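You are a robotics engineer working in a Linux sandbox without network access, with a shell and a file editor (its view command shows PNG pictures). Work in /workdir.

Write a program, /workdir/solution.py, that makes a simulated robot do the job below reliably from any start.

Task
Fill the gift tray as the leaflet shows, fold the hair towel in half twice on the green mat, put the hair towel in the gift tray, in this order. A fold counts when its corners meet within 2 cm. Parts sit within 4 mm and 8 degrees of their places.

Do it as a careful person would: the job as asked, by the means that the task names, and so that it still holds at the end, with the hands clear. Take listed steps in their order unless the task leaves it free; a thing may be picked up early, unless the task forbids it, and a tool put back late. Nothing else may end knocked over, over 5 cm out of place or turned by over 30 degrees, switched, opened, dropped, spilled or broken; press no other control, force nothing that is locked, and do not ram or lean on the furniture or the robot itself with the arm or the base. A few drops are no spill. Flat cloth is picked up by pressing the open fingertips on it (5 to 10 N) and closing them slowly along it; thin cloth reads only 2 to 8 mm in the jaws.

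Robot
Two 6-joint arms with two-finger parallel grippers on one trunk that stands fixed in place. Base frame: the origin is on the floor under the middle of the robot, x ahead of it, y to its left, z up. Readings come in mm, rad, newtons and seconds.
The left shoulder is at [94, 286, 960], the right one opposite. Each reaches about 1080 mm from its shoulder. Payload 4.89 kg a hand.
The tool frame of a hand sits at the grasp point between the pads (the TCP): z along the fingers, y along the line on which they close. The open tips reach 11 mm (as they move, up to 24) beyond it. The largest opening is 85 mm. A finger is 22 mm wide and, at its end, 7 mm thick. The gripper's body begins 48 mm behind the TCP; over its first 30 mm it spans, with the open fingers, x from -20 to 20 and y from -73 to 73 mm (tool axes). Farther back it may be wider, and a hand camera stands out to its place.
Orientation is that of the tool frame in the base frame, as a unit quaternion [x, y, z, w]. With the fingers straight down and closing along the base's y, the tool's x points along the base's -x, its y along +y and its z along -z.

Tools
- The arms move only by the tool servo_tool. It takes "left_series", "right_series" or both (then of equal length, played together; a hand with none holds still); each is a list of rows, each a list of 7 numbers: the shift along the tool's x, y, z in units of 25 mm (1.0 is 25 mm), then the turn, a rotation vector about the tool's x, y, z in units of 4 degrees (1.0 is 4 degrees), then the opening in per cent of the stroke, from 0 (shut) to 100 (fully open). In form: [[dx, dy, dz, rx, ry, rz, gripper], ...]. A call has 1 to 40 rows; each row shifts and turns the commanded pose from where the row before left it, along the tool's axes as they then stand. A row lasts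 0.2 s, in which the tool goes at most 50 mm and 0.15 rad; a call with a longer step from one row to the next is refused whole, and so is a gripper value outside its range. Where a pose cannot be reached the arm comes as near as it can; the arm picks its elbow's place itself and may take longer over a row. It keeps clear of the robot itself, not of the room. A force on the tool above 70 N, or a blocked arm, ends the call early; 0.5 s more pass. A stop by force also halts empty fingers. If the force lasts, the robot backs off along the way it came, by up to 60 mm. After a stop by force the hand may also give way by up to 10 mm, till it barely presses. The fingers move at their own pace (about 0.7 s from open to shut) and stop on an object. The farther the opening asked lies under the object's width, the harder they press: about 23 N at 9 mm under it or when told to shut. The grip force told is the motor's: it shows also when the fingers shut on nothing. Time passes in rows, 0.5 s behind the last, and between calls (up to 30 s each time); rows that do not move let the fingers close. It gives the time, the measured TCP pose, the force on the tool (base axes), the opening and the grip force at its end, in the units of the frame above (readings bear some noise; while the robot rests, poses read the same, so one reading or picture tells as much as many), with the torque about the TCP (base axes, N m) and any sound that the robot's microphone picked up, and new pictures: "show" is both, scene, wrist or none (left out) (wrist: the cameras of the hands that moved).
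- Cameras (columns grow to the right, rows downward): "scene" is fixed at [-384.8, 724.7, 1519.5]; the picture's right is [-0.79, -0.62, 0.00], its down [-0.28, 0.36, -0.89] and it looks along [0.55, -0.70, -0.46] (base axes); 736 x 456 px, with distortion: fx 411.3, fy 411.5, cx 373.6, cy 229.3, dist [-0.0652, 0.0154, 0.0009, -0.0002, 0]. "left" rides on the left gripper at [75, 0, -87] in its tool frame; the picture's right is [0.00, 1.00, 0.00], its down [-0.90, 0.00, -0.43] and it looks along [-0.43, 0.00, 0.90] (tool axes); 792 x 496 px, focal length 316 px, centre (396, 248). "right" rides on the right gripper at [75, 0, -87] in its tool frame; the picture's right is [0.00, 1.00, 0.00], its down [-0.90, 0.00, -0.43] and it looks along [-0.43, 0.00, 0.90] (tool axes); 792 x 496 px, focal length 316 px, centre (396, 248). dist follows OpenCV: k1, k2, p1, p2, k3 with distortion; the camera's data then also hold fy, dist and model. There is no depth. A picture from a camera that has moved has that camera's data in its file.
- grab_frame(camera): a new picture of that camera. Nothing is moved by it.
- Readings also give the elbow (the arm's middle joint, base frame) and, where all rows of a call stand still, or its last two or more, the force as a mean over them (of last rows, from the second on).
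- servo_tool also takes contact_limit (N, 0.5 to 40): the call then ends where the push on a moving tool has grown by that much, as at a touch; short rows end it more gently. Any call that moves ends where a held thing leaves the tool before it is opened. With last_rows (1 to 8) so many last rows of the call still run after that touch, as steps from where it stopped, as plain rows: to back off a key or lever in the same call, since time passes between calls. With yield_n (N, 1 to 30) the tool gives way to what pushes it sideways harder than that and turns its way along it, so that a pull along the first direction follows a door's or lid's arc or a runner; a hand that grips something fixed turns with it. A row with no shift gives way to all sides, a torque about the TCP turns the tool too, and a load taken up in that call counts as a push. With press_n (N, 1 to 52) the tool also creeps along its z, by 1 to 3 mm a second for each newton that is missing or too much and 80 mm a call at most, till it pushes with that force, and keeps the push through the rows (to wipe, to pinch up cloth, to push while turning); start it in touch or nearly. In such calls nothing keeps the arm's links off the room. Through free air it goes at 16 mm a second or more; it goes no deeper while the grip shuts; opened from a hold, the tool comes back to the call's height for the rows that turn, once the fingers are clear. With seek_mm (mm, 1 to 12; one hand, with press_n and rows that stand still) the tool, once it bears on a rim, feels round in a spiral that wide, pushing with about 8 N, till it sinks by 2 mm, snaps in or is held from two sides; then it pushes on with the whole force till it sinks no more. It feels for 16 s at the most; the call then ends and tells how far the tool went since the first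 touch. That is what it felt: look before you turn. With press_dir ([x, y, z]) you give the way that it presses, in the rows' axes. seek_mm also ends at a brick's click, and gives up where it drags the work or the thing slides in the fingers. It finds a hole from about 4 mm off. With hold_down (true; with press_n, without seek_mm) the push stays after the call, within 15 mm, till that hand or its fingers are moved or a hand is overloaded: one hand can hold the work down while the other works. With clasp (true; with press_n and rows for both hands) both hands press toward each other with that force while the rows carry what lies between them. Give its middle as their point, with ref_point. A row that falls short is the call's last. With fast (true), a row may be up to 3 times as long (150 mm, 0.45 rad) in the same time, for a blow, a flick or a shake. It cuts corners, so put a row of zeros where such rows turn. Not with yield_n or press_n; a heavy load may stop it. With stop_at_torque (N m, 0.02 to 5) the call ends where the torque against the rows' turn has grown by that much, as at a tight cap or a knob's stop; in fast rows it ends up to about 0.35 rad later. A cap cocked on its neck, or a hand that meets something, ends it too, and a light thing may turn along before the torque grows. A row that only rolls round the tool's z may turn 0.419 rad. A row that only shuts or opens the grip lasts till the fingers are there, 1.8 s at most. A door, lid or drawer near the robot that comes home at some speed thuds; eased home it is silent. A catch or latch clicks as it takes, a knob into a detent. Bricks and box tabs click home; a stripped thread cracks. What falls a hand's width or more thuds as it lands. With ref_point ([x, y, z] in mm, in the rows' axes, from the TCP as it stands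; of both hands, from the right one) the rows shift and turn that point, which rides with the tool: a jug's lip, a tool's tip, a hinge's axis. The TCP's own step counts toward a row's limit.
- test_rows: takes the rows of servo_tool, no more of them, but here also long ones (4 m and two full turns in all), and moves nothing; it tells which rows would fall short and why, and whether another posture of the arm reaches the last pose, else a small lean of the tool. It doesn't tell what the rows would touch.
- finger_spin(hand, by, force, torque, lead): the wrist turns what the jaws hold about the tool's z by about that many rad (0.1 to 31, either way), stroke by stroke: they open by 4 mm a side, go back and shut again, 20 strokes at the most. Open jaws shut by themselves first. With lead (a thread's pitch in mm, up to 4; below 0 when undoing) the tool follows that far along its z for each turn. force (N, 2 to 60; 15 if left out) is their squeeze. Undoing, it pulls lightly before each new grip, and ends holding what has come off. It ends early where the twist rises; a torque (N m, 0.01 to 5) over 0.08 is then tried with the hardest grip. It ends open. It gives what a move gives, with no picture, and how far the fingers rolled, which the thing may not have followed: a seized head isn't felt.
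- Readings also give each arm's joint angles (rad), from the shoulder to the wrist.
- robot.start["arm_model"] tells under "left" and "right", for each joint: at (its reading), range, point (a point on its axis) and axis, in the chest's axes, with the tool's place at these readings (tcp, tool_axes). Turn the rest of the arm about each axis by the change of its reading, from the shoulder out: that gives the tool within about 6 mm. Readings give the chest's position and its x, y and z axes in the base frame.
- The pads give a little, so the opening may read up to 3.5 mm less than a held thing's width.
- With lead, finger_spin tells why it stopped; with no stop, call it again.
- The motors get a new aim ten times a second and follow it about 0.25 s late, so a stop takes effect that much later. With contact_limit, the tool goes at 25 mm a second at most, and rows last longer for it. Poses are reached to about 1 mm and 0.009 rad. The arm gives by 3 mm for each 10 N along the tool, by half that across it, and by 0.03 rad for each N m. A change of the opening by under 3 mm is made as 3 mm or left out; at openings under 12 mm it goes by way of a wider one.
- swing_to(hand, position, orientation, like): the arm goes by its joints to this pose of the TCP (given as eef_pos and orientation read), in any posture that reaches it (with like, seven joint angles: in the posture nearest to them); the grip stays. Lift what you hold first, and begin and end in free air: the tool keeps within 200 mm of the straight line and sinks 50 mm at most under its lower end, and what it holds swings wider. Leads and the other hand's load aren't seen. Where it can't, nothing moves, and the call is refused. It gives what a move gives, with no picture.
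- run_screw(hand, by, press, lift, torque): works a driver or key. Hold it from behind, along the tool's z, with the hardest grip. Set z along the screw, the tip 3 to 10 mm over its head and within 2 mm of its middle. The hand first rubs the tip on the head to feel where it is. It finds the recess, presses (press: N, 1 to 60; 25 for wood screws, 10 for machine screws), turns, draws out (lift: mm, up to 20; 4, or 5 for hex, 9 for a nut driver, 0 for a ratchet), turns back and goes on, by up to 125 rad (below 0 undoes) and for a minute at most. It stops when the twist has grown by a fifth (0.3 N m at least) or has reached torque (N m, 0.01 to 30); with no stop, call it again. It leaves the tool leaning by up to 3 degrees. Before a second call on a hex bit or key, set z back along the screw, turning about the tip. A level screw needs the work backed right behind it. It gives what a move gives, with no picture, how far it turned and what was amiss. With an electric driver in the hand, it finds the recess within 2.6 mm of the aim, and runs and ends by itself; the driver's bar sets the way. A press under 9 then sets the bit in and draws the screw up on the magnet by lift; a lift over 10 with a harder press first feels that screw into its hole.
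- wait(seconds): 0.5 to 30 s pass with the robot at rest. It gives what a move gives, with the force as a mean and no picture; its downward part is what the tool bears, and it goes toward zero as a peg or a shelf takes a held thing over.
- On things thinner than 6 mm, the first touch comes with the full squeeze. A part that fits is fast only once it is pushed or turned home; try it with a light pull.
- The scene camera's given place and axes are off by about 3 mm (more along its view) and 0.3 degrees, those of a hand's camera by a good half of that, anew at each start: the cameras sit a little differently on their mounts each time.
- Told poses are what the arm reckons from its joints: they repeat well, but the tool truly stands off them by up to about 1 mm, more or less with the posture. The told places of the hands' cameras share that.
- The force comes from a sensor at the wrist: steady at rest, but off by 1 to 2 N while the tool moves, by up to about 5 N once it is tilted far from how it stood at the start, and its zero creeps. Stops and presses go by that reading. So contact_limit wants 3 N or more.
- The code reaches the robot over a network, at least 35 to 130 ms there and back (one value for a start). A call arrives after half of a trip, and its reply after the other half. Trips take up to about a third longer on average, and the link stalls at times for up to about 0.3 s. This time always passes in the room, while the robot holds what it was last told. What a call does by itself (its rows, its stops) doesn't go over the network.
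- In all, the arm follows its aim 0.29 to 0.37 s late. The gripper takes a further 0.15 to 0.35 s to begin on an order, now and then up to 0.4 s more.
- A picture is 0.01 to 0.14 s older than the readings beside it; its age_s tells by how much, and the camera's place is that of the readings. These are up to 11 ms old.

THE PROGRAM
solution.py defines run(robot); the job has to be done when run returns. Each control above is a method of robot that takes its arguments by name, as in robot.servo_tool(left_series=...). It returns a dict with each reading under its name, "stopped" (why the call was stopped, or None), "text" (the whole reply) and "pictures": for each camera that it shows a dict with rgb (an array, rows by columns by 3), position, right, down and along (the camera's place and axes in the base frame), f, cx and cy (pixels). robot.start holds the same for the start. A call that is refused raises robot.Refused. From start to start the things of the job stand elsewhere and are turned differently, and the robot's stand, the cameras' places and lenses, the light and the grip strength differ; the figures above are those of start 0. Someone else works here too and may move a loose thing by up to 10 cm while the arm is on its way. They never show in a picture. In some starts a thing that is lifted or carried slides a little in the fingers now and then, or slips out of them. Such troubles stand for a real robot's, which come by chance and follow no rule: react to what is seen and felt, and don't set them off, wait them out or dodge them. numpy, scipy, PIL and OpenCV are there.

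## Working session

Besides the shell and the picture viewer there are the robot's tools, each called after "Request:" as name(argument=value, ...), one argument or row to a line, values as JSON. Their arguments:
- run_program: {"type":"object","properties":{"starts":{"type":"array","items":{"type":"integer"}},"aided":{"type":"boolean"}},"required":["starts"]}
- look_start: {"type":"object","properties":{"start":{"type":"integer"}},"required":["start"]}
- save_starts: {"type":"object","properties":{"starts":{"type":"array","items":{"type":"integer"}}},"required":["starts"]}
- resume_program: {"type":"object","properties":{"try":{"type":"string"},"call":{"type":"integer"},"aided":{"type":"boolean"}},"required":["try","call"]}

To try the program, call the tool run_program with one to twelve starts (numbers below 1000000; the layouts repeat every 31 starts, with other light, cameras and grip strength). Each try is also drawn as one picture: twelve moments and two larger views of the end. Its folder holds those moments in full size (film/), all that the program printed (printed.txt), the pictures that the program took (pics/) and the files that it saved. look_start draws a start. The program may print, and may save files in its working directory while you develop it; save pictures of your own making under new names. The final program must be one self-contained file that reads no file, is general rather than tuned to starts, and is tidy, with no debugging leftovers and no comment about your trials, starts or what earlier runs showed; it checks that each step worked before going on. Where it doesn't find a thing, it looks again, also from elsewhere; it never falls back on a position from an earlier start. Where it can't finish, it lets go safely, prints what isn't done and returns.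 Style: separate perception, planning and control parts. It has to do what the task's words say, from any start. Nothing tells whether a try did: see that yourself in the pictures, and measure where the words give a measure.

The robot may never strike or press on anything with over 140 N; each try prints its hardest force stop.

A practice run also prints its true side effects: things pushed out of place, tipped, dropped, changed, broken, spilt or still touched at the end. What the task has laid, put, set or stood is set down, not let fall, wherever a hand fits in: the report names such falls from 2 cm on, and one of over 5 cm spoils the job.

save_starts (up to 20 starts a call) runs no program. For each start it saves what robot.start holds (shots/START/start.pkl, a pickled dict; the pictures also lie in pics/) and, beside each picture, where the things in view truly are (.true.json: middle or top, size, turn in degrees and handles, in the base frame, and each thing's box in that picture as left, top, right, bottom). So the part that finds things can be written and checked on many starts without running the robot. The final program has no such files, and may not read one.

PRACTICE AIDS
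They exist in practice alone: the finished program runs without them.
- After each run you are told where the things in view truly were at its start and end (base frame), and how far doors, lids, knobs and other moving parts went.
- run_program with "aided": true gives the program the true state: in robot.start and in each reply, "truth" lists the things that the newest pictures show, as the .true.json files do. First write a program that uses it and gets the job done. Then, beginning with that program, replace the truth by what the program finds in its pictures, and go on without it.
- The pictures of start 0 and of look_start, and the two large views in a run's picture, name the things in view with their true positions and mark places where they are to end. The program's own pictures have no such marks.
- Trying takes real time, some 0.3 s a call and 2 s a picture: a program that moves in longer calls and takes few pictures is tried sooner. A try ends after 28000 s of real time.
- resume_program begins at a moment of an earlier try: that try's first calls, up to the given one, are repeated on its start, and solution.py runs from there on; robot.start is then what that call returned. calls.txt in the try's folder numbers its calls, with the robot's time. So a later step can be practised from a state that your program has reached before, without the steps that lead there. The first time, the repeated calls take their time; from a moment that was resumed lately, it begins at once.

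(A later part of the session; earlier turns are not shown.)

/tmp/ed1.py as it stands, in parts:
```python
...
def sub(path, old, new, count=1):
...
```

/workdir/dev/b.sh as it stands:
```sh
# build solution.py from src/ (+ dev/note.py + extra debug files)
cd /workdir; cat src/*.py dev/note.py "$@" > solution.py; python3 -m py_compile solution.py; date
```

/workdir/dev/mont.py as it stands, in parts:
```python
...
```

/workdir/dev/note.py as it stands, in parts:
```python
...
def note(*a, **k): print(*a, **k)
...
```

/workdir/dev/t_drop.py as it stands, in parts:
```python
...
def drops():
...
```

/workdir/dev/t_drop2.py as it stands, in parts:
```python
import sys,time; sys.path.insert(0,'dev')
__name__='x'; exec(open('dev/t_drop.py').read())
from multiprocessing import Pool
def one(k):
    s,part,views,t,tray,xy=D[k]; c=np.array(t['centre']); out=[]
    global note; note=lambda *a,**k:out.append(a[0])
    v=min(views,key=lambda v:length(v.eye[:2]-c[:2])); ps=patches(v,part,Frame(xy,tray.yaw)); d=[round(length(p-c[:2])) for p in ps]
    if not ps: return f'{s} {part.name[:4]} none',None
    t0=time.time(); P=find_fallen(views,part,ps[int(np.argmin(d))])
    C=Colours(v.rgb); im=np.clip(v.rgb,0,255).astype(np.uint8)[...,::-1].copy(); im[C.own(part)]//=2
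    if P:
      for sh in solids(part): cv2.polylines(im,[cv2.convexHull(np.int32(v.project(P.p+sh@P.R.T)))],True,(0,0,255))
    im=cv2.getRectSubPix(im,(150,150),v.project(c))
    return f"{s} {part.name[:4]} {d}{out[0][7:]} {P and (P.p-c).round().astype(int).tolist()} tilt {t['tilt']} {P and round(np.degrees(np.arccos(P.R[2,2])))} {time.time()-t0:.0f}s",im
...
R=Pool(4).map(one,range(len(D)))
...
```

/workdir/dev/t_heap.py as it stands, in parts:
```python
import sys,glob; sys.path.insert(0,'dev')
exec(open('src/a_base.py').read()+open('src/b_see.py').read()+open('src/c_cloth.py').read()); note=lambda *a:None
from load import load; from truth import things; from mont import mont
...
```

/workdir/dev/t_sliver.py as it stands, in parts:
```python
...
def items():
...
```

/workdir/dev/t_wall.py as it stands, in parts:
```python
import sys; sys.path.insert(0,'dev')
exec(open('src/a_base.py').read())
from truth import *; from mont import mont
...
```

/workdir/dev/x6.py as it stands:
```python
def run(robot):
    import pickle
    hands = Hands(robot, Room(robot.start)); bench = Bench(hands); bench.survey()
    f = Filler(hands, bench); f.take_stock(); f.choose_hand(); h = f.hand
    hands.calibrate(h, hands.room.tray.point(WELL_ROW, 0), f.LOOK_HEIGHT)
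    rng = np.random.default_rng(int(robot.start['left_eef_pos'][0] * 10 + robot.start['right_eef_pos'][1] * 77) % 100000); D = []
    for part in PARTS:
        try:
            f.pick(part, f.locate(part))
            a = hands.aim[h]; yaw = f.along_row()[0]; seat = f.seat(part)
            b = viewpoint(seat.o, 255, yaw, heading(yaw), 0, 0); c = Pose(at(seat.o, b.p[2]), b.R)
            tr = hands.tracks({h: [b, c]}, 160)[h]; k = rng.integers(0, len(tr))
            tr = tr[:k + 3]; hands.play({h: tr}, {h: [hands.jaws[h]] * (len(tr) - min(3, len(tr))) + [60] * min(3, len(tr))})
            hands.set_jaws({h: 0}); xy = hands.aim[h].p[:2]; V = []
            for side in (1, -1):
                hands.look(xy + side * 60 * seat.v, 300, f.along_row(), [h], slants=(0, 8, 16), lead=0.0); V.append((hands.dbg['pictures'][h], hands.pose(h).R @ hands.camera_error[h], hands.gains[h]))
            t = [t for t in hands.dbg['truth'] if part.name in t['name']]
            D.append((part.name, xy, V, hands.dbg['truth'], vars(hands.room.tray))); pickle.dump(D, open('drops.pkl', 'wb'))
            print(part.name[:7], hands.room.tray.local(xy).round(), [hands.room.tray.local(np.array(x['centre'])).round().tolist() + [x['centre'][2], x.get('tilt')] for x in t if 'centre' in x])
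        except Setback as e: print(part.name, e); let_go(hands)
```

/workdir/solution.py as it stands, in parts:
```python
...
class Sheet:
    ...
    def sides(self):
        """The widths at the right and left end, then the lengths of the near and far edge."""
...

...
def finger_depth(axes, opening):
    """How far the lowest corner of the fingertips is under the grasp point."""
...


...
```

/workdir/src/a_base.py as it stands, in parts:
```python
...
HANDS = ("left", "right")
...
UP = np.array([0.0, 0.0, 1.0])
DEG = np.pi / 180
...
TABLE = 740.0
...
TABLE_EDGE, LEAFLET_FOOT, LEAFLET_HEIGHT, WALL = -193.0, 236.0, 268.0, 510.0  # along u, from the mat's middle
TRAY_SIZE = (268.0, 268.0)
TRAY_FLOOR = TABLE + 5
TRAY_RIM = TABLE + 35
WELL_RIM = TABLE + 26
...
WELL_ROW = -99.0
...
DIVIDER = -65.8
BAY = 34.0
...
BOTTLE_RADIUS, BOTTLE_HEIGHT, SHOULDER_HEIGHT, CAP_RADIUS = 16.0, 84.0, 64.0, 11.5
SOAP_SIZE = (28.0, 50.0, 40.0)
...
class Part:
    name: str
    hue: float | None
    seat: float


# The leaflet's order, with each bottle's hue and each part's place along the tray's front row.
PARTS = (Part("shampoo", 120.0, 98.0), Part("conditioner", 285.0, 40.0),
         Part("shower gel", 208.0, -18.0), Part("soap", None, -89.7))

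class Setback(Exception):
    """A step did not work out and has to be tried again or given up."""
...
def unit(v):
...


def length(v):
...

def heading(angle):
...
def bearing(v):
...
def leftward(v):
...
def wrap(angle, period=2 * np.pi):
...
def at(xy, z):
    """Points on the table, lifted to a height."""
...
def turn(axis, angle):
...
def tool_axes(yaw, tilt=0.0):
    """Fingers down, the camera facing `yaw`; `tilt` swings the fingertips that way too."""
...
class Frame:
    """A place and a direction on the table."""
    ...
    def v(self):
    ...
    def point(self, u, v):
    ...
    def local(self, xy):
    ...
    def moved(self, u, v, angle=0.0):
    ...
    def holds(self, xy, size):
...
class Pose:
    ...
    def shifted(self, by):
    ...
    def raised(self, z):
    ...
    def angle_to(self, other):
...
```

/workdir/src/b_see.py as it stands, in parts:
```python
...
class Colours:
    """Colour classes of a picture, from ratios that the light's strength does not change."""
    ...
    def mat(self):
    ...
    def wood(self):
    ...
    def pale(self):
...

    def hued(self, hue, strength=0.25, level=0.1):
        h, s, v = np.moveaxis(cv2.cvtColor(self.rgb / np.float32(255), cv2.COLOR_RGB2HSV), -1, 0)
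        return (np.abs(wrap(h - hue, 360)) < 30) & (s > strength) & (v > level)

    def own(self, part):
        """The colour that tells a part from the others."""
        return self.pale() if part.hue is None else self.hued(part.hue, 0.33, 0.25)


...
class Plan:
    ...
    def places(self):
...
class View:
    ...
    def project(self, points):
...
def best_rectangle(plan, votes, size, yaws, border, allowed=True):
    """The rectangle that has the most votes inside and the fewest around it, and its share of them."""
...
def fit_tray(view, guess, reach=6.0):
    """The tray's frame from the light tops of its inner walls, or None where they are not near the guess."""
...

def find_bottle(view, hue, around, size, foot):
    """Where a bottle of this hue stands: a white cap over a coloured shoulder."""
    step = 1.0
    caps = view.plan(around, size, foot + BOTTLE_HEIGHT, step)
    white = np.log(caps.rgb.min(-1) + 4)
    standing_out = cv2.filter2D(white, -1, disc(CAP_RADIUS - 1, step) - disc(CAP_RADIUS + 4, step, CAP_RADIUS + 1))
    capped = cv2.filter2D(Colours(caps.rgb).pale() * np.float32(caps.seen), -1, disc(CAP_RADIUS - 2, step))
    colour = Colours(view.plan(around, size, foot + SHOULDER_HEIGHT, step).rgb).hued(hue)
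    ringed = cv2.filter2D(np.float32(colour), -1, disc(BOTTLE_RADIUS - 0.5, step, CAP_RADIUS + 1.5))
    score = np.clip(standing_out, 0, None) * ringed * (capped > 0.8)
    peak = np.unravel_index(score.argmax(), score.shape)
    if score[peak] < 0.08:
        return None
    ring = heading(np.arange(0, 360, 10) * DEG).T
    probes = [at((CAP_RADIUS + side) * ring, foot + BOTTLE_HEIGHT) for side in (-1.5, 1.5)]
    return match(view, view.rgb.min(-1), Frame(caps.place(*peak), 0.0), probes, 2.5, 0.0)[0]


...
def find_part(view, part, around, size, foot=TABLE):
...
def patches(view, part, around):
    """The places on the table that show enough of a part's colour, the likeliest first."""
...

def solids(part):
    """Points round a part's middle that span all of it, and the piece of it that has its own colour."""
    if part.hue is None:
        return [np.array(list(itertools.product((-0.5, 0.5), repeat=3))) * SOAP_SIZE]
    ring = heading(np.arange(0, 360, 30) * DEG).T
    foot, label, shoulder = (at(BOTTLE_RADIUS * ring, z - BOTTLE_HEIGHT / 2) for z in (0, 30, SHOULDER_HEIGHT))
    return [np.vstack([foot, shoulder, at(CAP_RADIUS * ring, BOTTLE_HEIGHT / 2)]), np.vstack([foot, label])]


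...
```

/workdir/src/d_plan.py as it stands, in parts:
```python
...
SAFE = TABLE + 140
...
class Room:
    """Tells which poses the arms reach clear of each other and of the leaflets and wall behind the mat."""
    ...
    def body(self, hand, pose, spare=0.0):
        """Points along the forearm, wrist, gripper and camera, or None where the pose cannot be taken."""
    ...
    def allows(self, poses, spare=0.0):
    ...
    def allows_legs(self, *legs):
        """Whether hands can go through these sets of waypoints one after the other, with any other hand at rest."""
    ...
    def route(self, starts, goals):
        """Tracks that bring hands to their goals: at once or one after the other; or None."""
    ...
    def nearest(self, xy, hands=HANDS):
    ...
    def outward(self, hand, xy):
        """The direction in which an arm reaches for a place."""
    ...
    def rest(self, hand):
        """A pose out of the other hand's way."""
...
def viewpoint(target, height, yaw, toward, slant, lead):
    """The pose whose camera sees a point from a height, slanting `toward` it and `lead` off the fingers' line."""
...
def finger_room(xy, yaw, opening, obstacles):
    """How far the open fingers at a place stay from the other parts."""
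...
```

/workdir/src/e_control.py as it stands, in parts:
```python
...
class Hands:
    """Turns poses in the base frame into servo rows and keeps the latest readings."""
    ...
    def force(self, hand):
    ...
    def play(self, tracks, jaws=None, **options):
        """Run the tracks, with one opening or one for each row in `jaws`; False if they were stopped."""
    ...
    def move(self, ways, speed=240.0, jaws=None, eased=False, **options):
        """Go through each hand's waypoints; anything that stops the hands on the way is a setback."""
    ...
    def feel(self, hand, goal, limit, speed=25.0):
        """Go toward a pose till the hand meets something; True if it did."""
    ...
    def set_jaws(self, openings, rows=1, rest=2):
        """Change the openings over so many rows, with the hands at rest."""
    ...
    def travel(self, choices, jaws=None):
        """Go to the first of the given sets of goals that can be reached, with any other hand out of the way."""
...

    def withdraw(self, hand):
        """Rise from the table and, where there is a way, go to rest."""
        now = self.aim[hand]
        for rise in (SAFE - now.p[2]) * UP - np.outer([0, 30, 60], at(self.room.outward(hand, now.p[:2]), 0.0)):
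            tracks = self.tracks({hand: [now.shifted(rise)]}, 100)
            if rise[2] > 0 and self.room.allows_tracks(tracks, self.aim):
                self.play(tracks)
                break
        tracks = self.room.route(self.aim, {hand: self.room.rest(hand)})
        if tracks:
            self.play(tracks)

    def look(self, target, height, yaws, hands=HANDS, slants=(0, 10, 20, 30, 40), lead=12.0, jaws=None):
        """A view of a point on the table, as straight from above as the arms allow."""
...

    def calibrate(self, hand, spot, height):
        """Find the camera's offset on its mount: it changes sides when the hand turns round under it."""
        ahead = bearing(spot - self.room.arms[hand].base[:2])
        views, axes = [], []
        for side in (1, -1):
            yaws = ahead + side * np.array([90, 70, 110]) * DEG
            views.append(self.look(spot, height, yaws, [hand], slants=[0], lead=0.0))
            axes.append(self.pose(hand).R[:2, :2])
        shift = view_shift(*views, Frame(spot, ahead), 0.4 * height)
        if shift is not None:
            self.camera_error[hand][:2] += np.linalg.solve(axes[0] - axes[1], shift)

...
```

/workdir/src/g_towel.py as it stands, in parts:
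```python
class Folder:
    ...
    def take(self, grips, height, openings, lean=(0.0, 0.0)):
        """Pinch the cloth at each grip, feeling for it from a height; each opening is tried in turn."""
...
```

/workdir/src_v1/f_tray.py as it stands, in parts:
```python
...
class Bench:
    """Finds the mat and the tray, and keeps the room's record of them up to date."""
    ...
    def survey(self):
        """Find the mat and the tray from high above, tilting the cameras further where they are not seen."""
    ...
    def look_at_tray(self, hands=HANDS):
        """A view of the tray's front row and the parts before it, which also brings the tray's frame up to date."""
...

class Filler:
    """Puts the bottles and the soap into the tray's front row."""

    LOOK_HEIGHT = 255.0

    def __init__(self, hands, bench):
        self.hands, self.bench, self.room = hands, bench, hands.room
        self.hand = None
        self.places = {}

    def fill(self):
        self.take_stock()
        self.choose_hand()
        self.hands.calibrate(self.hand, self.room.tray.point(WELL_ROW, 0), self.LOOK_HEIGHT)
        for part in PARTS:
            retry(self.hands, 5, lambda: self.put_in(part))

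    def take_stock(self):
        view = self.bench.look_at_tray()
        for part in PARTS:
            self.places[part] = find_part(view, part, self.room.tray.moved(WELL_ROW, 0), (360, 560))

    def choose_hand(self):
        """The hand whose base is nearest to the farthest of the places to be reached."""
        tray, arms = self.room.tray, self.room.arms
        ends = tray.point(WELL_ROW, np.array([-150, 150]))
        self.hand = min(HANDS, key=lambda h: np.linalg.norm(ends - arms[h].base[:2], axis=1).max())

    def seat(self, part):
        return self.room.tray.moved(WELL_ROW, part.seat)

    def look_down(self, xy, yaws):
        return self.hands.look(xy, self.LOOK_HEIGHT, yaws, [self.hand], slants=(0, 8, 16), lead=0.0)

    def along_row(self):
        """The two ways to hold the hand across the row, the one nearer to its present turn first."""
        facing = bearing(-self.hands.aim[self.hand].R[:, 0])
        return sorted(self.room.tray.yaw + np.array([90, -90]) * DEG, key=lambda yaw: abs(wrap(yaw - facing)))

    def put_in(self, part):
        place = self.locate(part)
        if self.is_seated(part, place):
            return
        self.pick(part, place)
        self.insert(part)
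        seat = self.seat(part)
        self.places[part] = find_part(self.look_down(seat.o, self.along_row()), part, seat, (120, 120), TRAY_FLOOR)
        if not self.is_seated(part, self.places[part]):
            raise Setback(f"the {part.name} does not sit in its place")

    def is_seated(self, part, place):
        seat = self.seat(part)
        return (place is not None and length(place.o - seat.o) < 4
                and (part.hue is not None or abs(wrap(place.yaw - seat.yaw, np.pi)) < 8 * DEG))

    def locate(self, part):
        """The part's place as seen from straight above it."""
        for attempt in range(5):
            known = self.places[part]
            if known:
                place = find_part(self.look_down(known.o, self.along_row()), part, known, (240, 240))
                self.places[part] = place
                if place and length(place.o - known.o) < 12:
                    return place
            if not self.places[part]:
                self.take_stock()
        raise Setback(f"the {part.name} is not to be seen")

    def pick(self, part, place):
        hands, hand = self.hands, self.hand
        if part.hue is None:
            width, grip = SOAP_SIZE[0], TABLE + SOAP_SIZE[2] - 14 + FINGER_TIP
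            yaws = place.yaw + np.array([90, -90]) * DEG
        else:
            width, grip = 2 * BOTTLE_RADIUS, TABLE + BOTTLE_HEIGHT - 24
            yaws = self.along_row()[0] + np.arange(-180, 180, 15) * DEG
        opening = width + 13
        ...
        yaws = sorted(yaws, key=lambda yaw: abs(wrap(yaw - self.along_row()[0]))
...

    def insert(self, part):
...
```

```bash
cd /workdir && sed -i "s/^__name__='x'; exec(open('dev\/t_drop.py').read())/exec(open('dev\/t_drop.py').read().split('if __name__')[0])/" dev/t_drop2.py && rm -f view/a.png; nproc; python3 dev/t_drop2.py
```

```text
2
700 sham [23] 0.74 [-1, 3, -4] tilt 90 91 2s
700 cond none
700 show [26] 0.75 [-1, 0, -3] tilt 86 80 2s
700 soap [1, 142, 149] 0.92 [-2, 0, -6] tilt 0 6 2s
701 cond none
701 show [37] 0.73 [3, -24, 2] tilt 90 2 2s
701 soap [7] -0.14 None tilt 90 None 1s
702 show [28] 0.58 [0, 0, 0] tilt 51 47 1s
702 soap [92, 94, 119, 2, 56] 0.55 [-42, -40, 40] tilt 180 81 2s
703 sham [23] 0.69 [-1, 1, 4] tilt 121 121 2s
703 cond none
703 show [33] 0.73 [-7, -2, -4] tilt 90 123 2s
703 soap [3, 86, 91] -0.25 None tilt 90 None 3s
704 sham [30] -0.35 None tilt 74 None 2s
704 cond none
704 show [28] 0.71 [0, -1, -3] tilt 79 80 2s
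704 soap [56, 6] -0.27 None tilt 2 None 2s
705 sham none
705 cond none
705 show [23] 0.82 [2, 0, -1] tilt 90 92 1s
705 soap [3, 123, 166] 0.70 [2, -4, -3] tilt 90 100 1s
```

View /workdir/view/a.png

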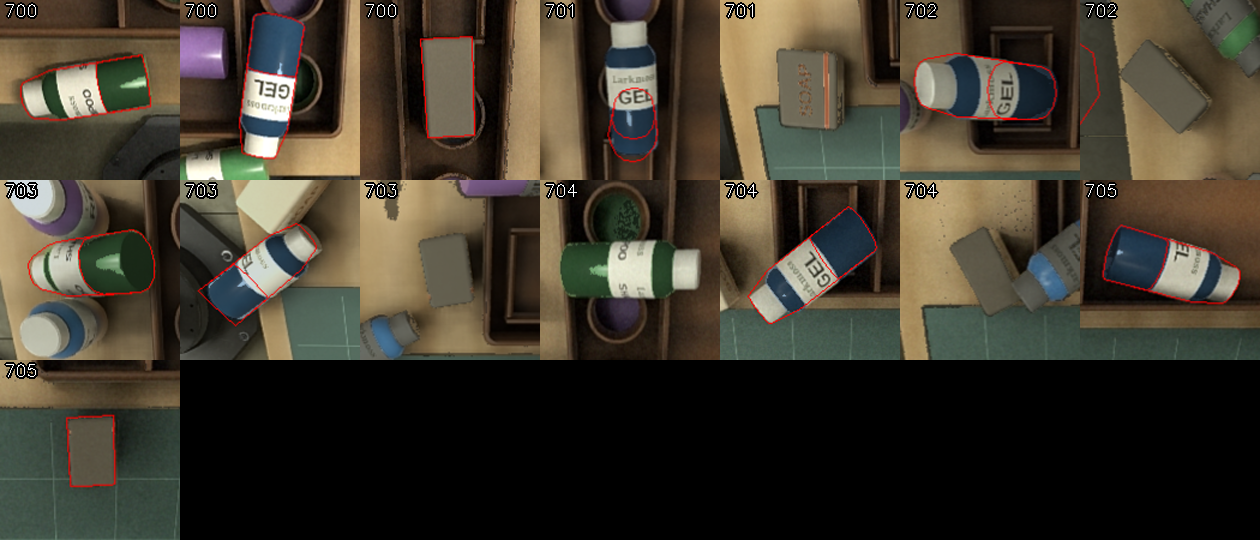

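```bash
cd /workdir && cat > dev/t_drop3.py <<'EOF'
import sys,time; sys.path.insert(0,'dev')
exec(open('dev/t_drop.py').read().split('if __name__')[0])
for s,part,views,t,tray,xy in drops():
    if not t or t['centre'][2]<700: continue
    c=np.array(t['centre']); v=min(views,key=lambda v:length(v.eye[:2]-c[:2])); w=cv2.getRectSubPix(v.rgb,(70,70),v.project(c)); C=Colours(w)
    if part.hue: m=C.hued(part.hue,0.2,0.15); hsv=cv2.cvtColor(w/255,cv2.COLOR_RGB2HSV)[m]; print(s,part.name[:4],np.percentile(hsv,(25,50,75),axis=0).T.round(2).tolist())
    else:
        w2=cv2.getRectSubPix(v.rgb,(15,15),v.project(c)); C2=Colours(np.median(w2.reshape(-1,3),0)); T=Colours(np.median(w[C.wood()&(C.level>80)],0)); print(s,'soap',round(C2.red,2),round(C2.yellow,2),round(C2.level),'table',round(T.red,2),round(T.yellow,2),round(T.level))
EOF
python3 dev/t_drop3.py
```

```text
700 sham [[114.4, 117.24, 118.7], [0.39, 0.41, 0.42], [0.45, 0.52, 0.57]]
700 cond [[280.03, 281.55, 283.86], [0.31, 0.33, 0.34], [0.46, 0.56, 0.62]]
700 show [[206.96, 207.49, 208.13], [0.45, 0.53, 0.54], [0.65, 0.78, 0.83]]
700 soap 0.07 0.19 223 table 0.14 0.21 90
701 cond [[277.13, 277.93, 279.77], [0.3, 0.32, 0.33], [0.55, 0.63, 0.68]]
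701 show [[207.05, 207.55, 208.11], [0.43, 0.51, 0.53], [0.45, 0.51, 0.54]]
701 soap 0.05 0.19 212 table 0.21 0.28 141
702 show [[206.18, 206.83, 207.43], [0.5, 0.54, 0.56], [0.36, 0.43, 0.49]]
702 soap 0.05 0.19 187 table 0.17 0.36 121
703 sham [[112.88, 117.3, 119.59], [0.36, 0.38, 0.41], [0.38, 0.46, 0.51]]
703 cond [[278.07, 279.94, 283.46], [0.3, 0.32, 0.33], [0.37, 0.44, 0.48]]
703 show [[205.4, 205.93, 206.46], [0.44, 0.51, 0.53], [0.51, 0.59, 0.66]]
703 soap 0.05 0.18 193 table 0.17 0.36 118
704 sham [[115.02, 118.81, 120.57], [0.35, 0.39, 0.41], [0.42, 0.5, 0.55]]
704 cond [[276.33, 277.69, 279.52], [0.3, 0.32, 0.33], [0.45, 0.54, 0.59]]
704 show [[206.0, 207.03, 207.98], [0.47, 0.53, 0.55], [0.47, 0.51, 0.55]]
704 soap 0.06 0.19 178 table 0.15 0.36 136
705 sham [[100.63, 106.67, 110.38], [0.39, 0.41, 0.43], [0.29, 0.32, 0.41]]
705 cond [[278.62, 280.17, 282.3], [0.3, 0.32, 0.34], [0.46, 0.49, 0.55]]
705 show [[206.82, 207.6, 208.34], [0.49, 0.54, 0.56], [0.48, 0.55, 0.59]]
705 soap 0.07 0.21 170 table 0.17 0.24 125
```

```bash
cd /workdir && cat > /tmp/ed6.py <<'EOF'
exec(open('/tmp/ed1.py').read().split("P='src")[0])
P='src/b_see.py'
sub(P,'''    def hued(self, hue, strength=0.25, level=0.1):
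        h, s, v = np.moveaxis(cv2.cvtColor(self.rgb / np.float32(255), cv2.COLOR_RGB2HSV), -1, 0)
        return (np.abs(wrap(h - hue, 360)) < 30) & (s > strength) & (v > level)
''','''    def hued(self, hue, spread=30, level=0.1):
        h, s, v = np.moveaxis(cv2.cvtColor(self.rgb / np.float32(255), cv2.COLOR_RGB2HSV), -1, 0)
        return (np.abs(wrap(h - hue, 360)) < spread) & (s > 0.25) & (v > level)
''')
sub(P,"return self.pale() if part.hue is None else self.hued(part.hue, 0.33, 0.25)","return self.pale() & (self.yellow < 0.26) if part.hue is None else self.hued(part.hue, 18, 0.25)")
s=open(P).read(); s=s[:s.index('def solids')]
s+='''def fallen_bottle(views, part, near):
    """The pose of a bottle's middle, z toward its cap, from its outline in two views, and how well that fits."""
    ring = heading(np.arange(0, 360, 30) * DEG).T
    foot, label, shoulder = (at(BOTTLE_RADIUS * ring, z - BOTTLE_HEIGHT / 2) for z in (0, 30, SHOULDER_HEIGHT))
    shapes = np.vstack([foot, shoulder, at(CAP_RADIUS * ring, BOTTLE_HEIGHT / 2)]), np.vstack([foot, label])
    windows = []
    for view in views:
        colours, middle = Colours(view.rgb), view.project(at(near, TABLE + 25)).round()
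        masks = ndimage.binary_closing(colours.own(part) | colours.pale(), np.ones((7, 7))), colours.own(part)
        windows += [(view, shape, middle - 110, cv2.getRectSubPix(np.float32(2.0 * mask - 1) * view.clear, (221, 221), middle))
                    for shape, mask in zip(shapes, masks)]

    def posed(x):
        axes = Rotation.from_euler("ZY", x[3:]).as_matrix()
        return Pose(x[:3] + 27 * axes[:, 2], axes)

    def votes(pose):
        outlines = [cv2.convexHull(np.int32(16 * (view.project(pose.p + shape @ pose.R.T) - origin)))
                    for view, shape, origin, _ in windows]
        return np.concatenate([window[cv2.fillConvexPoly(np.zeros(window.shape, np.uint8), outline, 1, shift=4) > 0]
                               for (*_, window), outline in zip(windows, outlines)])

    bounds = [*np.add.outer(near, (-22, 22)), (TABLE + 12, TABLE + 60), (-4, 4), (0, 2.3)]
    pose = posed(optimize.differential_evolution(lambda x: -votes(posed(x)).sum(), bounds, strategy="rand1bin",
                                                 popsize=10, maxiter=70, tol=0.005, seed=0, polish=False).x)
    return pose, votes(pose).mean()


def fallen_soap(views, part, near):
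    """The pose of the soap's middle, z toward its red stripe, from the face that is uppermost, and how well that fits."""
    fits = []
    for order, foot in itertools.product(([0, 1, 2], [1, 2, 0], [0, 2, 1]), (TABLE + 2, WELL_RIM - 8, WELL_RIM + 4)):
        size = np.take(SOAP_SIZE, order)
        plans = [view.plan(Frame(near, 0.0), (120, 120), foot + size[2], 1.5) for view in views]
        votes = np.mean([plan.seen * (2.0 * ndimage.binary_closing(Colours(plan.rgb).own(part), np.ones((5, 5))) - 1)
                         for plan in plans], axis=0)
        face, share = best_rectangle(plans[0], votes, size[:2], np.arange(0, 180, 5) * DEG, 6)
        on_face = face.holds(plans[0].places(), size[:2] + 2)
        stripe = np.sum([np.maximum(Colours(plan.rgb).red - 0.3, 0)[on_face] for plan in plans], axis=0)
        axes = turn(UP, face.yaw + np.pi * (stripe @ face.local(plans[0].places()[on_face])[:, 1] < 0))[:, np.argsort(order)]
        axes[:, 0] *= np.sign(np.linalg.det(axes))
        fits.append((Pose(at(face.o, foot + size[2] / 2), axes), share * np.prod(size[:2] / (size[:2] + 12))))
    return max(fits, key=lambda fit: fit[1])


def find_fallen(views, part, near):
    pose, fit = (fallen_soap if part.hue is None else fallen_bottle)(views, part, near)
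    note(f' fallen {fit:.2f}', end='')
    return pose if fit > 0.0 else None


'''
open(P,'w').write(s)
s=open('dev/t_drop2.py').read()
s=s.replace("      for sh in solids(part): cv2.polylines(im,[cv2.convexHull(np.int32(v.project(P.p+sh@P.R.T)))],True,(0,0,255))","      cv2.arrowedLine(im,*np.int32(v.project(P.p+np.outer([-1,1],P.R[:,2])*(42 if part.hue else 20))).tolist(),(0,0,255))")
open('dev/t_drop2.py','w').write(s)
EOF
python3 /tmp/ed6.py && bash dev/b.sh && rm -f view/a.png; python3 dev/t_drop2.py; python3 - <<'EOF'
import cv2
a=cv2.imread('/workdir/start0/pics/000_scene.png'); print(a.shape)
EOF
ls runs/044_start700/pics | head -30 | paste -sd' '
```

```text
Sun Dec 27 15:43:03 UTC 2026
700 sham [23] 0.75 [-1, 3, -4] tilt 90 91 2s
700 cond [23] 0.16 [-3, 0, -26] tilt 90 130 3s
700 show [26] 0.79 [-1, 1, -4] tilt 86 82 1s
700 soap [1, 142, 149, 217, 209, 346] 0.77 [0, 1, -9] tilt 0 0 1s
701 cond [29] -0.37 None tilt 90 None 2s
701 show [36] 0.47 [2, 0, -5] tilt 90 93 2s
701 soap [7, 179] 0.45 [3, 0, 1] tilt 90 90 1s
702 show [28] 0.59 [0, -1, 1] tilt 51 48 2s
702 soap [92, 94, 119, 2, 56, 317] 0.42 [0, 1, 2] tilt 180 0 1s
703 sham [17] 0.74 [-2, 0, 3] tilt 121 119 1s
703 cond [27] 0.04 [-23, -4, 14] tilt 104 14 2s
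703 show [32] 0.78 [-10, -3, -9] tilt 90 122 2s
703 soap [2, 86, 91, 247] 0.47 [-1, 1, 2] tilt 90 90 1s
704 sham [29] -0.41 None tilt 74 None 2s
704 cond [26] 0.57 [2, -8, -25] tilt 89 131 2s
704 show [28] 0.74 [0, -1, -4] tilt 79 80 1s
704 soap [56, 6, 210] 0.40 [0, -1, 1] tilt 2 0 1s
705 sham none
705 cond [20] 0.72 [3, -1, -2] tilt 90 91 1s
705 show [25] 0.83 [2, 0, 1] tilt 90 93 1s
705 soap [3, 123, 166, 251] 0.60 [1, 1, -5] tilt 90 0 1s
(456, 736, 3)
000_left.json 000_left.png 000_right.json 000_right.png 000_scene.json 000_scene.png 002_left.json 002_left.png 003_right.json 003_right.png 006_left.json 006_left.png 008_left.json 008_left.png 011_left.json 011_left.png 013_left.json 013_left.png 015_left.json 015_left.png 017_left.json 017_left.png 028_left.json 028_left.png 030_left.json 030_left.png 032_left.json 032_left.png 035_left.json 035_left.png
```

```bash
cd /workdir && cat > /tmp/ed7.py <<'EOF'
exec(open('/tmp/ed1.py').read().split("P='src")[0])
sub('src/a_base.py','''    hue: float | None
    seat: float
''','''    hue: float | None
    seat: float
    width: float = 2 * BOTTLE_RADIUS
    height: float = BOTTLE_HEIGHT
    grip: float = BOTTLE_HEIGHT - 24
''')
sub('src/a_base.py','Part("soap", None, -89.7))','Part("soap", None, -89.7, SOAP_SIZE[0], SOAP_SIZE[2], 47.0))')
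sub('src/b_see.py','''def find_bottle(view, hue, around, size, foot):
    """Where a bottle of this hue stands: a white cap over a coloured shoulder."""''','''def find_bottle(view, hue, around, size, foot):
    """Where a bottle of this hue stands: a white cap over a coloured shoulder."""''')
sub('src/b_see.py','''    if score[peak] < 0.08:
        return None
''','''    note(f'<{score[peak]:.2f},{ringed[peak]:.2f}>' * (ringed[peak] < 0.6), end='')
    if score[peak] < 0.08:
        return None
''')
P='src/d_plan.py'
s=open(P).read().rstrip('\n')+'''


def low_way(start, goal, bottles, gap):
    """The shortest way with one bend between two places that keeps a gap to the standing bottles, or None."""
    bottles = np.reshape(bottles, (-1, 2))
    gaps = np.minimum(gap, np.linalg.norm(bottles - start, axis=1) - 1)
    bends = (start + goal) / 2 + np.array(list(itertools.product(range(-120, 121, 20), repeat=2)))
    for bend in sorted(bends, key=lambda xy: length(xy - start) ** 2 + length(xy - goal) ** 2):
        points = np.vstack([np.linspace(start, bend, 30), np.linspace(bend, goal, 30)])
        if (np.linalg.norm(points[:, None] - bottles, axis=-1) > gaps).all():
            return [start, bend, goal]
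    return None


def elbow_room(room, hand, pose, bottles):
    """How far a hand stays, but for its fingertips, from the table, the tray's walls and the standing bottles."""
    points = room.body(hand, pose)[:-1]
    poles = np.maximum(np.linalg.norm(points[:, :, None, :2] - np.reshape(bottles, (-1, 2)), axis=-1) - BOTTLE_RADIUS, 0)
    to_bottles = np.hypot(poles.min(-1, initial=np.inf), np.maximum(points[..., 2] - TRAY_FLOOR - BOTTLE_HEIGHT, 0))
    to_walls = np.minimum(np.abs((np.abs(room.tray.local(points)) - np.array(TRAY_SIZE) / 2).max(-1)),
                          np.abs(room.tray.local(points)[..., 0] - DIVIDER))
    to_tray = np.hypot(to_walls, np.maximum(points[..., 2] - TRAY_RIM, 0))
    return float((np.min([to_bottles, to_tray, points[..., 2] - TABLE], axis=0) - room.RADII[:-1, None]).min())


def plan_standing_up(room, part, lying, bottles):
    """A hand, the width it spans, its grip on a fallen part, and the pose in which it stands that in the bay; or None."""
    k = 1 if part.hue is not None else int(abs(lying.R[2, 0]) > 0.5)
    across, width = unit(at(lying.R[:2, k], 0.0)), part.width if part.hue is not None else SOAP_SIZE[k]
    middle, plans = at(room.tray.point(BAY, 0), TRAY_FLOOR + part.height / 2), []
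    for hand, lean, about in itertools.product(HANDS, range(-60, 61, 6), (90, -90)):
        axes = turn(across, lean * DEG) @ tool_axes(bearing(across) + about * DEG)
        grip = Pose(lying.p + max(finger_depth(axes, 0) - 12, 0) * UP, axes)
        final_lean = np.arccos(-axes[:, 2] @ lying.R[:, 2]) / DEG
        if final_lean > 64 or not room.allows({hand: grip}, room.SPARE):
            continue
        for spin in range(0, 360, 30):
            righting = turn(UP, spin * DEG) @ lying.R.T
            down = Pose(middle + righting @ (grip.p - lying.p), righting @ axes)
            if room.allows({hand: down}, room.SPARE):
                free = min(elbow_room(room, hand, grip, bottles), elbow_room(room, hand, down, bottles), 10)
                plans.append((abs(lean - 0.0) / 20 + final_lean / 20 + grip.angle_to(down) - free, hand, grip, down))
    for _, hand, grip, down in sorted(plans, key=lambda plan: plan[0]):
        if room.allows_legs({hand: [grip.raised(SAFE), grip, grip.raised(SAFE), down.raised(SAFE), down]}):
            return hand, width, grip, down
    return None


'''
open(P,'w').write(s.replace('abs(lean - 0.0)','abs(lean)'))
P='src/f_tray.py'
s=open(P).read(); s=s[:s.index('class Filler')]
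s+='''class Filler:
    """Puts the bottles and the soap into the tray's front row."""

    LOOK_HEIGHT = 255.0
    LIFT, HIGH_LIFT = 48.0, 105.0  # to clear the tray's walls, and the standing bottles too
    TRIES = 7

    def __init__(self, hands, bench):
        self.hands, self.bench, self.room = hands, bench, hands.room
        self.hand = None
        self.places, self.upset = {}, set()

    def fill(self):
        """Put in each part that is not yet in its place, and tell which ones are still missing."""
        missing = self.take_stock()
        ends = self.room.tray.point(WELL_ROW, np.array([-150, 150]))
        self.hand = min(HANDS, key=lambda h: np.linalg.norm(ends - self.room.arms[h].base[:2], axis=1).max())
        self.hands.calibrate(self.hand, self.room.tray.point(WELL_ROW, 0), self.LOOK_HEIGHT)
        for _ in range(2):
            for part in missing:
                self.persist(part)
            missing = self.take_stock()
        return missing

    def persist(self, part):
        for attempt in range(self.TRIES):
            try:
                if part in self.upset:
                    self.stand_up(part, attempt % 4 == 3)
                return self.put_in(part)
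            except Setback as setback:
                print(f"Trying again: {setback}")
                self.let_go()

    def take_stock(self):
        """Note where the parts stand, and tell which of them are not in their places."""
        view = self.bench.look_at_tray()
        for part in PARTS:
            self.places[part] = find_part(view, part, self.room.tray.moved(WELL_ROW, 0), (360, 560))
        return [part for part in PARTS if part in self.upset or not self.is_seated(part, 7)]

    def seat(self, part):
        return self.room.tray.moved(WELL_ROW, part.seat)

    def is_seated(self, part, within):
        place, seat = self.places[part], self.seat(part)
        return (place is not None and length(place.o - seat.o) < within
                and (part.hue is not None or abs(wrap(place.yaw - seat.yaw, np.pi)) < 8 * DEG))

    def floor(self, xy):
        return TRAY_FLOOR if self.room.tray.holds(xy, TRAY_SIZE) else TABLE

    def other_bottles(self, part):
        return [place.o for other, place in self.places.items() if place and other is not part and other.hue is not None]

    def along_row(self):
        """The two ways to hold the hand across the row, the one nearer to its present turn first."""
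        facing = bearing(-self.hands.aim[self.hand].R[:, 0])
        return sorted(self.room.tray.yaw + np.array([90, -90]) * DEG, key=lambda yaw: abs(wrap(yaw - facing)))

    def look_down(self, xy):
        return self.hands.look(xy, self.LOOK_HEIGHT, self.along_row(), [self.hand], slants=(0, 8, 16), lead=0.0)

    def look_at_seat(self, part):
        """A view from straight above a part's seat, from which the tray's frame is taken as well."""
        for attempt in range(3):
            view = self.look_down(self.seat(part).o)
            tray = fit_tray(view, self.room.tray)
            if tray:
                self.room.tray = tray
                return view
            self.take_stock()
        raise Setback("the tray is not to be seen")

    def locate(self, part):
        """The part's place as seen from straight above it."""
        for attempt in range(4):
            known = self.places[part]
            if known:
                place = self.places[part] = find_part(self.look_down(known.o), part, known, (240, 240), self.floor(known.o))
                if place and length(place.o - known.o) < 12:
                    return place
            if not self.places[part]:
                self.take_stock()
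        self.upset.add(part)
        raise Setback(f"the {part.name} is not seen standing")

    def put_in(self, part):
        self.look_at_seat(part)
        place = self.locate(part)
        origin = self.pick(part, place)
        seat = Pose(at(self.seat(part).o, TRAY_FLOOR + part.grip), tool_axes(self.along_row()[0]))
        if not self.set_down(part, seat):
            self.set_down(part, origin)
            raise Setback(f"the {part.name} does not go into its place")
        self.let_go()
        self.places[part] = find_part(self.look_at_seat(part), part, self.seat(part), (120, 120), TRAY_FLOOR)
        note_seat(self, part)
        if not self.is_seated(part, 4):
            raise Setback(f"the {part.name} does not sit in its place")
        self.upset.discard(part)

    def pick(self, part, place):
        """Grip a standing part from above; the pose in which that was done."""
        hands, hand, opening = self.hands, self.hand, part.width + 13
        yaws = place.yaw + np.array([90, -90]) * DEG if part.hue is None else self.along_row()[0] + np.arange(0, 360, 15) * DEG
        yaws = sorted(yaws, key=lambda yaw: abs(wrap(yaw - self.along_row()[0]))
                      - min(finger_room(place.o, yaw, opening, self.other_bottles(part)), 10))
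        height = self.floor(place.o) + part.grip
        above = hands.travel([{hand: Pose(at(place.o, height + 65), tool_axes(yaw))} for yaw in yaws], {hand: opening})[hand]
        now = find_part(hands.view(hand), part, place, (240, 240), self.floor(place.o))
        if now and length(now.o - place.o) > 13:
            self.places[part] = now
            raise Setback(f"the {part.name} has moved")
        self.upset.add(part)
        hands.move({hand: [above.raised(height + 40)]})
        if hands.feel(hand, above.raised(height), 6):
            raise Setback(f"the fingers met something above the {part.name}")
        self.grip(hand, part, part.width)
        return hands.aim[hand]

    def grip(self, hand, part, width):
        self.hands.set_jaws({hand: width - 12}, rows=3, rest=3)
        if abs(self.hands.opening(hand) - width + 1.5) > 4:
            raise Setback(f"the {part.name} is not in the jaws")

    def set_down(self, part, goal):
        """Carry the held part, as low as the other things allow, and lower it; True if it gets all the way down."""
        hands, hand, start = self.hands, self.hand, self.hands.aim[self.hand]
        way = low_way(start.p[:2], goal.p[:2], self.other_bottles(part), 43 if part.hue is not None else 52)
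        height = TABLE + part.grip + (self.LIFT if way else self.HIGH_LIFT)
        stops = [Pose(at(xy, height), axes) for xy, axes in zip(way or [start.p, goal.p], (start.R, goal.R, goal.R))]
        note_carry(self, part, way, stops)
        hands.move({hand: [*stops, goal.raised(WELL_RIM + part.grip + 12)]}, 120)
        for limit in (4, 6, 8):
            hands.feel(hand, goal.shifted(-2 * UP), limit, 15)
            if abs(hands.opening(hand) - part.width + 1.5) > 4:
                raise Setback(f"the {part.name} slipped from the fingers")
            if hands.pose(hand).p[2] < goal.p[2] + 8:
                return True
        note('STUCK', part.name, round(hands.pose(hand).p[2] - goal.p[2], 1))
        hands.play({hand: [hands.aim[hand]] * 2}, press_n=8, seek_mm=4)
        return hands.pose(hand).p[2] < goal.p[2] + 8

    def let_go(self):
        """Lower whatever is held till it stands, open the fingers and rise."""
        hands = self.hands
        for hand in HANDS:
            if hands.opening(hand) > hands.jaws[hand] + 5 and hands.force(hand)[2] < 2 and hands.aim[hand].p[2] > TABLE + 75:
                hands.feel(hand, hands.aim[hand].raised(TABLE + 35), 5)
            if hands.aim[hand].p[2] < SAFE:
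                hands.set_jaws({hand: hands.opening(hand) + 12}, rows=2)
                hands.rise(hand)

    def search(self, part):
        """The pose of a part that may have fallen over or rolled away."""
        hands, tray, last = self.hands, self.room.tray, self.places[part]
        tried = [place.o for other, place in self.places.items() if place and other is not part and part.hue is None]
        for u, v in ((-130, 0), (0, 0), (-130, -300), (-130, 300), (100, -300), (100, 300), (-130, -600)):
            try:
                view = hands.look(tray.point(u, v), 400, tray.yaw + np.array([0, 2, 1, -1]) * 90 * DEG)
            except Setback:
                continue
            standing = find_part(view, part, last or tray, (360, 560))
            for near in patches(view, part, last or tray)[:4] + ([standing.o] if standing else []):
                if self.room.mat.local(near)[0] < LEAFLET_FOOT and all(length(near - xy) > 25 for xy in tried):
                    tried.append(near)
                    pose = find_fallen(hands.look_twice(near, 280), part, near)
                    note_fallen(self, part, pose, near)
                    if pose:
                        return pose
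        raise Setback(f"the {part.name} is not to be seen")

    def stand_up(self, part, anyway):
        """Unless the part stands as it should, take it as it lies and stand it in the empty bay."""
        hands = self.hands
        self.take_stock()
        lying = self.search(part)
        spot = lying.p[:2]
        if anyway or lying.R[2, 2] < 0.9 or lying.p[2] > self.floor(spot) + part.height / 2 + 12:
            plan = plan_standing_up(self.room, part, lying, self.other_bottles(part))
            if plan is None:
                raise Setback(f"the {part.name} lies out of reach")
            hand, width, grip, down = plan
            hands.travel([{hand: grip.shifted(40 * UP)}], {hand: width + 16})
            hands.feel(hand, grip.shifted(-4 * UP), 4)
            hands.move({hand: [hands.aim[hand].shifted(1.5 * UP)]})
            self.grip(hand, part, width)
            hands.move({hand: [grip.raised(SAFE), down.raised(SAFE), down.shifted(25 * UP)]}, 120)
            hands.feel(hand, down.shifted(-10 * UP), 4, 15)
            hands.set_jaws({hand: width + 16}, rows=4)
            hands.move({hand: [down.shifted(20 * UP - 45 * down.R[:, 2])]}, 80)
            spot = self.room.tray.point(BAY, 0)
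        self.places[part] = Frame(spot, 0.0)


'''
open(P,'w').write(s)
P='src/e_control.py'
sub(P,'''    def withdraw(self, hand):
        """Rise from the table and, where there is a way, go to rest."""
        now = self.aim[hand]''','''    def rise(self, hand):
        """Rise from the table, drawing the arm in where it is at the end of its reach."""
        now = self.aim[hand]''')
sub(P,'''                break
        tracks = self.room.route(''','''                break

    def withdraw(self, hand):
        """Rise and, where there is a way, go to rest."""
        self.rise(hand)
        tracks = self.room.route(''')
sub(P,'''    def calibrate(''','''    def look_twice(self, target, height):
        """Two views of a point on the table that slant in from opposite sides."""
        sights = [(h, bearing(self.room.outward(h, target)) + yaw * DEG, lean * DEG)
                  for lean in (0, 15, 30) for h in self.room.nearest(target) for yaw in (0, 180, 45, -45)]
        for hand, yaw, lean in sights:
            ahead, aside = np.tan(lean) * self.room.outward(hand, target), 0.25 * leftward(heading(yaw))
            poses = [viewpoint(target, height, yaw, unit(way), np.arctan(length(way)), 0.0) for way in (ahead + aside, ahead - aside)]
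            if all(self.room.allows_legs({hand: [pose, pose]}) for pose in poses):
                return [self.view(*self.travel([{hand: pose}], {hand: 0.0})) for pose in poses]
        return []

    def calibrate(''')
sub('src/b_see.py','''    pose, fit = (fallen_soap if part.hue is None else fallen_bottle)(views, part, near)''','''    pose, fit = (fallen_soap if part.hue is None else fallen_bottle)(views, part, near) if views else (None, 0.0)''')
open('src/h_run.py','w').write('''def run(robot):
    hands = Hands(robot, Room(robot.start))
    bench = Bench(hands)
    bench.survey()
    print(Filler(hands, bench).fill())
''')
open('dev/note.py','a').write('''def truth_part(f, part):
    return next((t for t in f.hands.dbg.get('truth') or [] if part.name in t['name'] and 'centre' in t), None)
def note_seat(f, part):
    p = f.places[part]; print(f' {part.name[:4]}', p and f.seat(part).local(p.o).round(1).tolist(), end='')
def note_carry(f, part, way, stops):
    if not way: print(' HIGH', end='')
def note_fallen(f, part, pose, near):
    t = truth_part(f, part)
    if t: print('', t['tilt'], f.room.tray.local(np.array(t['centre'])).round().tolist(), 'near', round(length(near - t['centre'][:2])), pose and ((pose.p - t['centre']).round().astype(int).tolist(), round(np.degrees(np.arccos(pose.R[2, 2])))))
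''')
open('dev/x6.py','w').write('''DROP = {}
def note_carry(f, part, way, stops):
    hands, h = f.hands, f.hand
    if not way: print(' HIGH', end='')
    if DROP.pop(part, 0):
        if rng.random() < 0.4: stops = [p.shifted(30 * UP) for p in stops]
        tr = hands.tracks({h: stops}, 120)[h]; tr = tr[:rng.integers(3, len(tr) + 1)]
        hands.play({h: tr}, {h: [hands.jaws[h]] * (len(tr) - 3) + [60] * 3}); print('\\nDROP', part.name, end=' '); raise Setback('x')
def run(robot):
    global rng
    rng = np.random.default_rng(int(robot.start['left_eef_pos'][0] * 10 + robot.start['right_eef_pos'][1] * 77) % 100000)
    DROP.update({PARTS[k]: 1 for k in rng.choice(4, 2, replace=False)})
    hands = Hands(robot, Room(robot.start)); bench = Bench(hands); bench.survey()
    print('MISSING', Filler(hands, bench).fill())
''')
EOF
python3 /tmp/ed7.py && bash dev/b.sh dev/x6.py && python3 -m pyflakes solution.py 2>&1 | grep -v redefin | head
```

```text
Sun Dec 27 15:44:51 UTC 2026
python3.13: No module named pyflakes
```

Request:
run_program(
  starts=[706,707],
  aided=true,
)

```text
start 706: the program crashed; ended at 7 s after 5 calls; force stops 0; side effects: none; picture: runs/045_start706/film.png
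truly, at the start (base frame, mm): mini shampoo middle [320.0, -67.0, 782.0], turned 47.0 degrees; mini conditioner middle [429.0, -54.0, 782.0], turned -29.0 degrees; mini shower gel middle [505.0, -71.0, 782.0], turned -100.0 degrees; wrapped soap middle [563.0, -78.0, 760.0], turned -4.0 degrees; hair towel middle [949.0, 51.0, 765.0], its own corners [[957.0, 43.0, 745.0], [1040.0, 167.0, 747.0], [870.0, 121.0, 746.0], [828.0, -71.0, 745.0]], 30% lying open; green mat top [855.0, 75.0, 742.0], turned 0.0 degrees; gift tray top [465.0, 164.0, 745.0], turned -90.0 degrees; gift leaflet middle [675.0, 425.0, 873.0], turned 5.0 degrees; gift tray middle [465.0, 130.0, 757.0], turned -90.0 degrees
truly, at the end (base frame, mm): mini shampoo middle [320.0, -67.0, 782.0], turned 47.0 degrees; mini conditioner middle [429.0, -54.0, 782.0], turned -29.0 degrees; mini shower gel middle [505.0, -71.0, 782.0], turned -100.0 degrees; wrapped soap middle [563.0, -78.0, 760.0], turned -4.0 degrees; hair towel middle [949.0, 51.0, 765.0], its own corners [[957.0, 43.0, 745.0], [1040.0, 167.0, 747.0], [870.0, 121.0, 746.0], [828.0, -71.0, 745.0]], 30% lying open; green mat top [855.0, 75.0, 742.0], turned 0.0 degrees; gift tray middle [465.0, 130.0, 757.0], turned -90.0 degrees; gift leaflet middle [675.0, 425.0, 873.0], turned 5.0 degrees
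Traceback (most recent call last):
  File "solution.py", line 1786, in run
    print('MISSING', Filler(hands, bench).fill())
                     ~~~~~~~~~~~~~~~~~~~~~~~~~^^
  File "solution.py", line 1327, in fill
    missing = self.take_stock()
  File "solution.py", line 1351, in take_stock
    self.places[part] = find_part(view, part, self.room.tray.moved(WELL_ROW, 0), (360, 560))
                        ~~~~~~~~~^^^^^^^^^^^^^^^^^^^^^^^^^^^^^^^^^^^^^^^^^^^^^^^^^^^^^^^^^^^
  File "solution.py", line 382, in find_part
    return find_bottle(view, part.hue, around, size, foot)
  File "solution.py", line 354, in find_bottle
    note(f'<{score[peak]:.2f},{ringed[peak]:.2f}>' * (ringed[peak] < 0.6), end='')
         ~~~~~~~~~~~~~~~~~~~~~~~~~~~~~~~~~~~~~~~~~~^~~~~~~~~~~~~~~~~~~~~~
TypeError: can't multiply sequence by non-int of type 'numpy.bool'

start 707: the program crashed; ended at 6 s after 5 calls; force stops 0; side effects: none; picture: runs/045_start707/film.png
truly, at the start (base frame, mm): mini shampoo middle [641.0, 507.0, 782.0], turned -40.0 degrees; mini conditioner middle [641.0, 434.0, 782.0], turned -93.0 degrees; mini shower gel middle [651.0, 379.0, 782.0], turned -33.0 degrees; wrapped soap middle [636.0, 291.0, 760.0], turned -66.0 degrees; hair towel middle [775.0, -118.0, 765.0], its own corners [[764.0, -132.0, 745.0], [882.0, -218.0, 748.0], [867.0, -56.0, 745.0], [660.0, 16.0, 745.0]], 32% lying open; green mat top [775.0, -5.0, 742.0], turned -90.0 degrees; gift tray top [864.0, 385.0, 745.0], turned 180.0 degrees
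truly, at the end (base frame, mm): mini shampoo middle [641.0, 507.0, 782.0], turned -40.0 degrees; mini conditioner middle [641.0, 434.0, 782.0], turned -93.0 degrees; mini shower gel middle [651.0, 379.0, 782.0], turned -33.0 degrees; wrapped soap middle [636.0, 291.0, 760.0], turned -66.0 degrees; hair towel middle [775.0, -118.0, 765.0], its own corners [[764.0, -132.0, 745.0], [882.0, -218.0, 748.0], [867.0, -56.0, 745.0], [660.0, 16.0, 745.0]], 32% lying open; green mat top [775.0, -5.0, 742.0], turned -90.0 degrees; gift tray top [864.0, 385.0, 745.0], turned 180.0 degrees; gift tray middle [830.0, 385.0, 757.0], turned 180.0 degrees; red mailer left front ear middle [656.0, -478.0, 741.0], turned to -0.0 degrees (shut 90.0, open 0.0); red mailer front wall middle [655.0, -585.0, 741.0], turned to 0.0 degrees (shut 90.0, open 0.0); red mailer left outer wall middle [733.0, -470.0, 741.0], turned to -0.0 degrees (shut 90.0, open 0.0); red mailer left inner wall middle [733.0, -411.0, 741.0], turned to -0.0 degrees (shut 90.0, open 0.0); gift leaflet middle [1094.0, 135.0, 873.0], turned -89.0 degrees; red mailer middle [733.0, -585.0, 741.0], turned -90.0 degrees; red mailer right front ear middle [656.0, -693.0, 741.0], turned to -0.0 degrees (shut 90.0, open 0.0)
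truly, parts that move: red mailer left front ear turns from 90 (shut) to 0 (open) degrees: -0 at the start, -0 to -0 on the way, -0 at the end; red mailer front wall turns from 90 (shut) to 0 (open) degrees: 0 at the start, 0 to 0 on the way, 0 at the end; red mailer left outer wall turns from 90 (shut) to 0 (open) degrees: -0 at the start, -0 to -0 on the way, -0 at the end; red mailer left wall top turns from 90 (shut) to 0 (open) degrees: -0 at the start, -0 to -0 on the way, -0 at the end; red mailer left inner wall turns from 90 (shut) to 0 (open) degrees: -0 at the start, -0 to -0 on the way, -0 at the end; red mailer right front ear turns from 90 (shut) to 0 (open) degrees: -0 at the start, -0 to -0 on the way, -0 at the end
Traceback (most recent call last):
  File "solution.py", line 1786, in run
    print('MISSING', Filler(hands, bench).fill())
                     ~~~~~~~~~~~~~~~~~~~~~~~~~^^
  File "solution.py", line 1327, in fill
    missing = self.take_stock()
  File "solution.py", line 1351, in take_stock
    self.places[part] = find_part(view, part, self.room.tray.moved(WELL_ROW, 0), (360, 560))
                        ~~~~~~~~~^^^^^^^^^^^^^^^^^^^^^^^^^^^^^^^^^^^^^^^^^^^^^^^^^^^^^^^^^^^
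  File "solution.py", line 382, in find_part
    return find_bottle(view, part.hue, around, size, foot)
  File "solution.py", line 354, in find_bottle
    note(f'<{score[peak]:.2f},{ringed[peak]:.2f}>' * (ringed[peak] < 0.6), end='')
         ~~~~~~~~~~~~~~~~~~~~~~~~~~~~~~~~~~~~~~~~~~^~~~~~~~~~~~~~~~~~~~~~
TypeError: can't multiply sequence by non-int of type 'numpy.bool'
```

```bash
cd /workdir && sed -i "s/\* (ringed\[peak\] < 0.6), end/* bool(ringed[peak] < 0.6), end/" src/b_see.py && bash dev/b.sh dev/x6.py
```

```text
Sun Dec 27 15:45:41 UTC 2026
```

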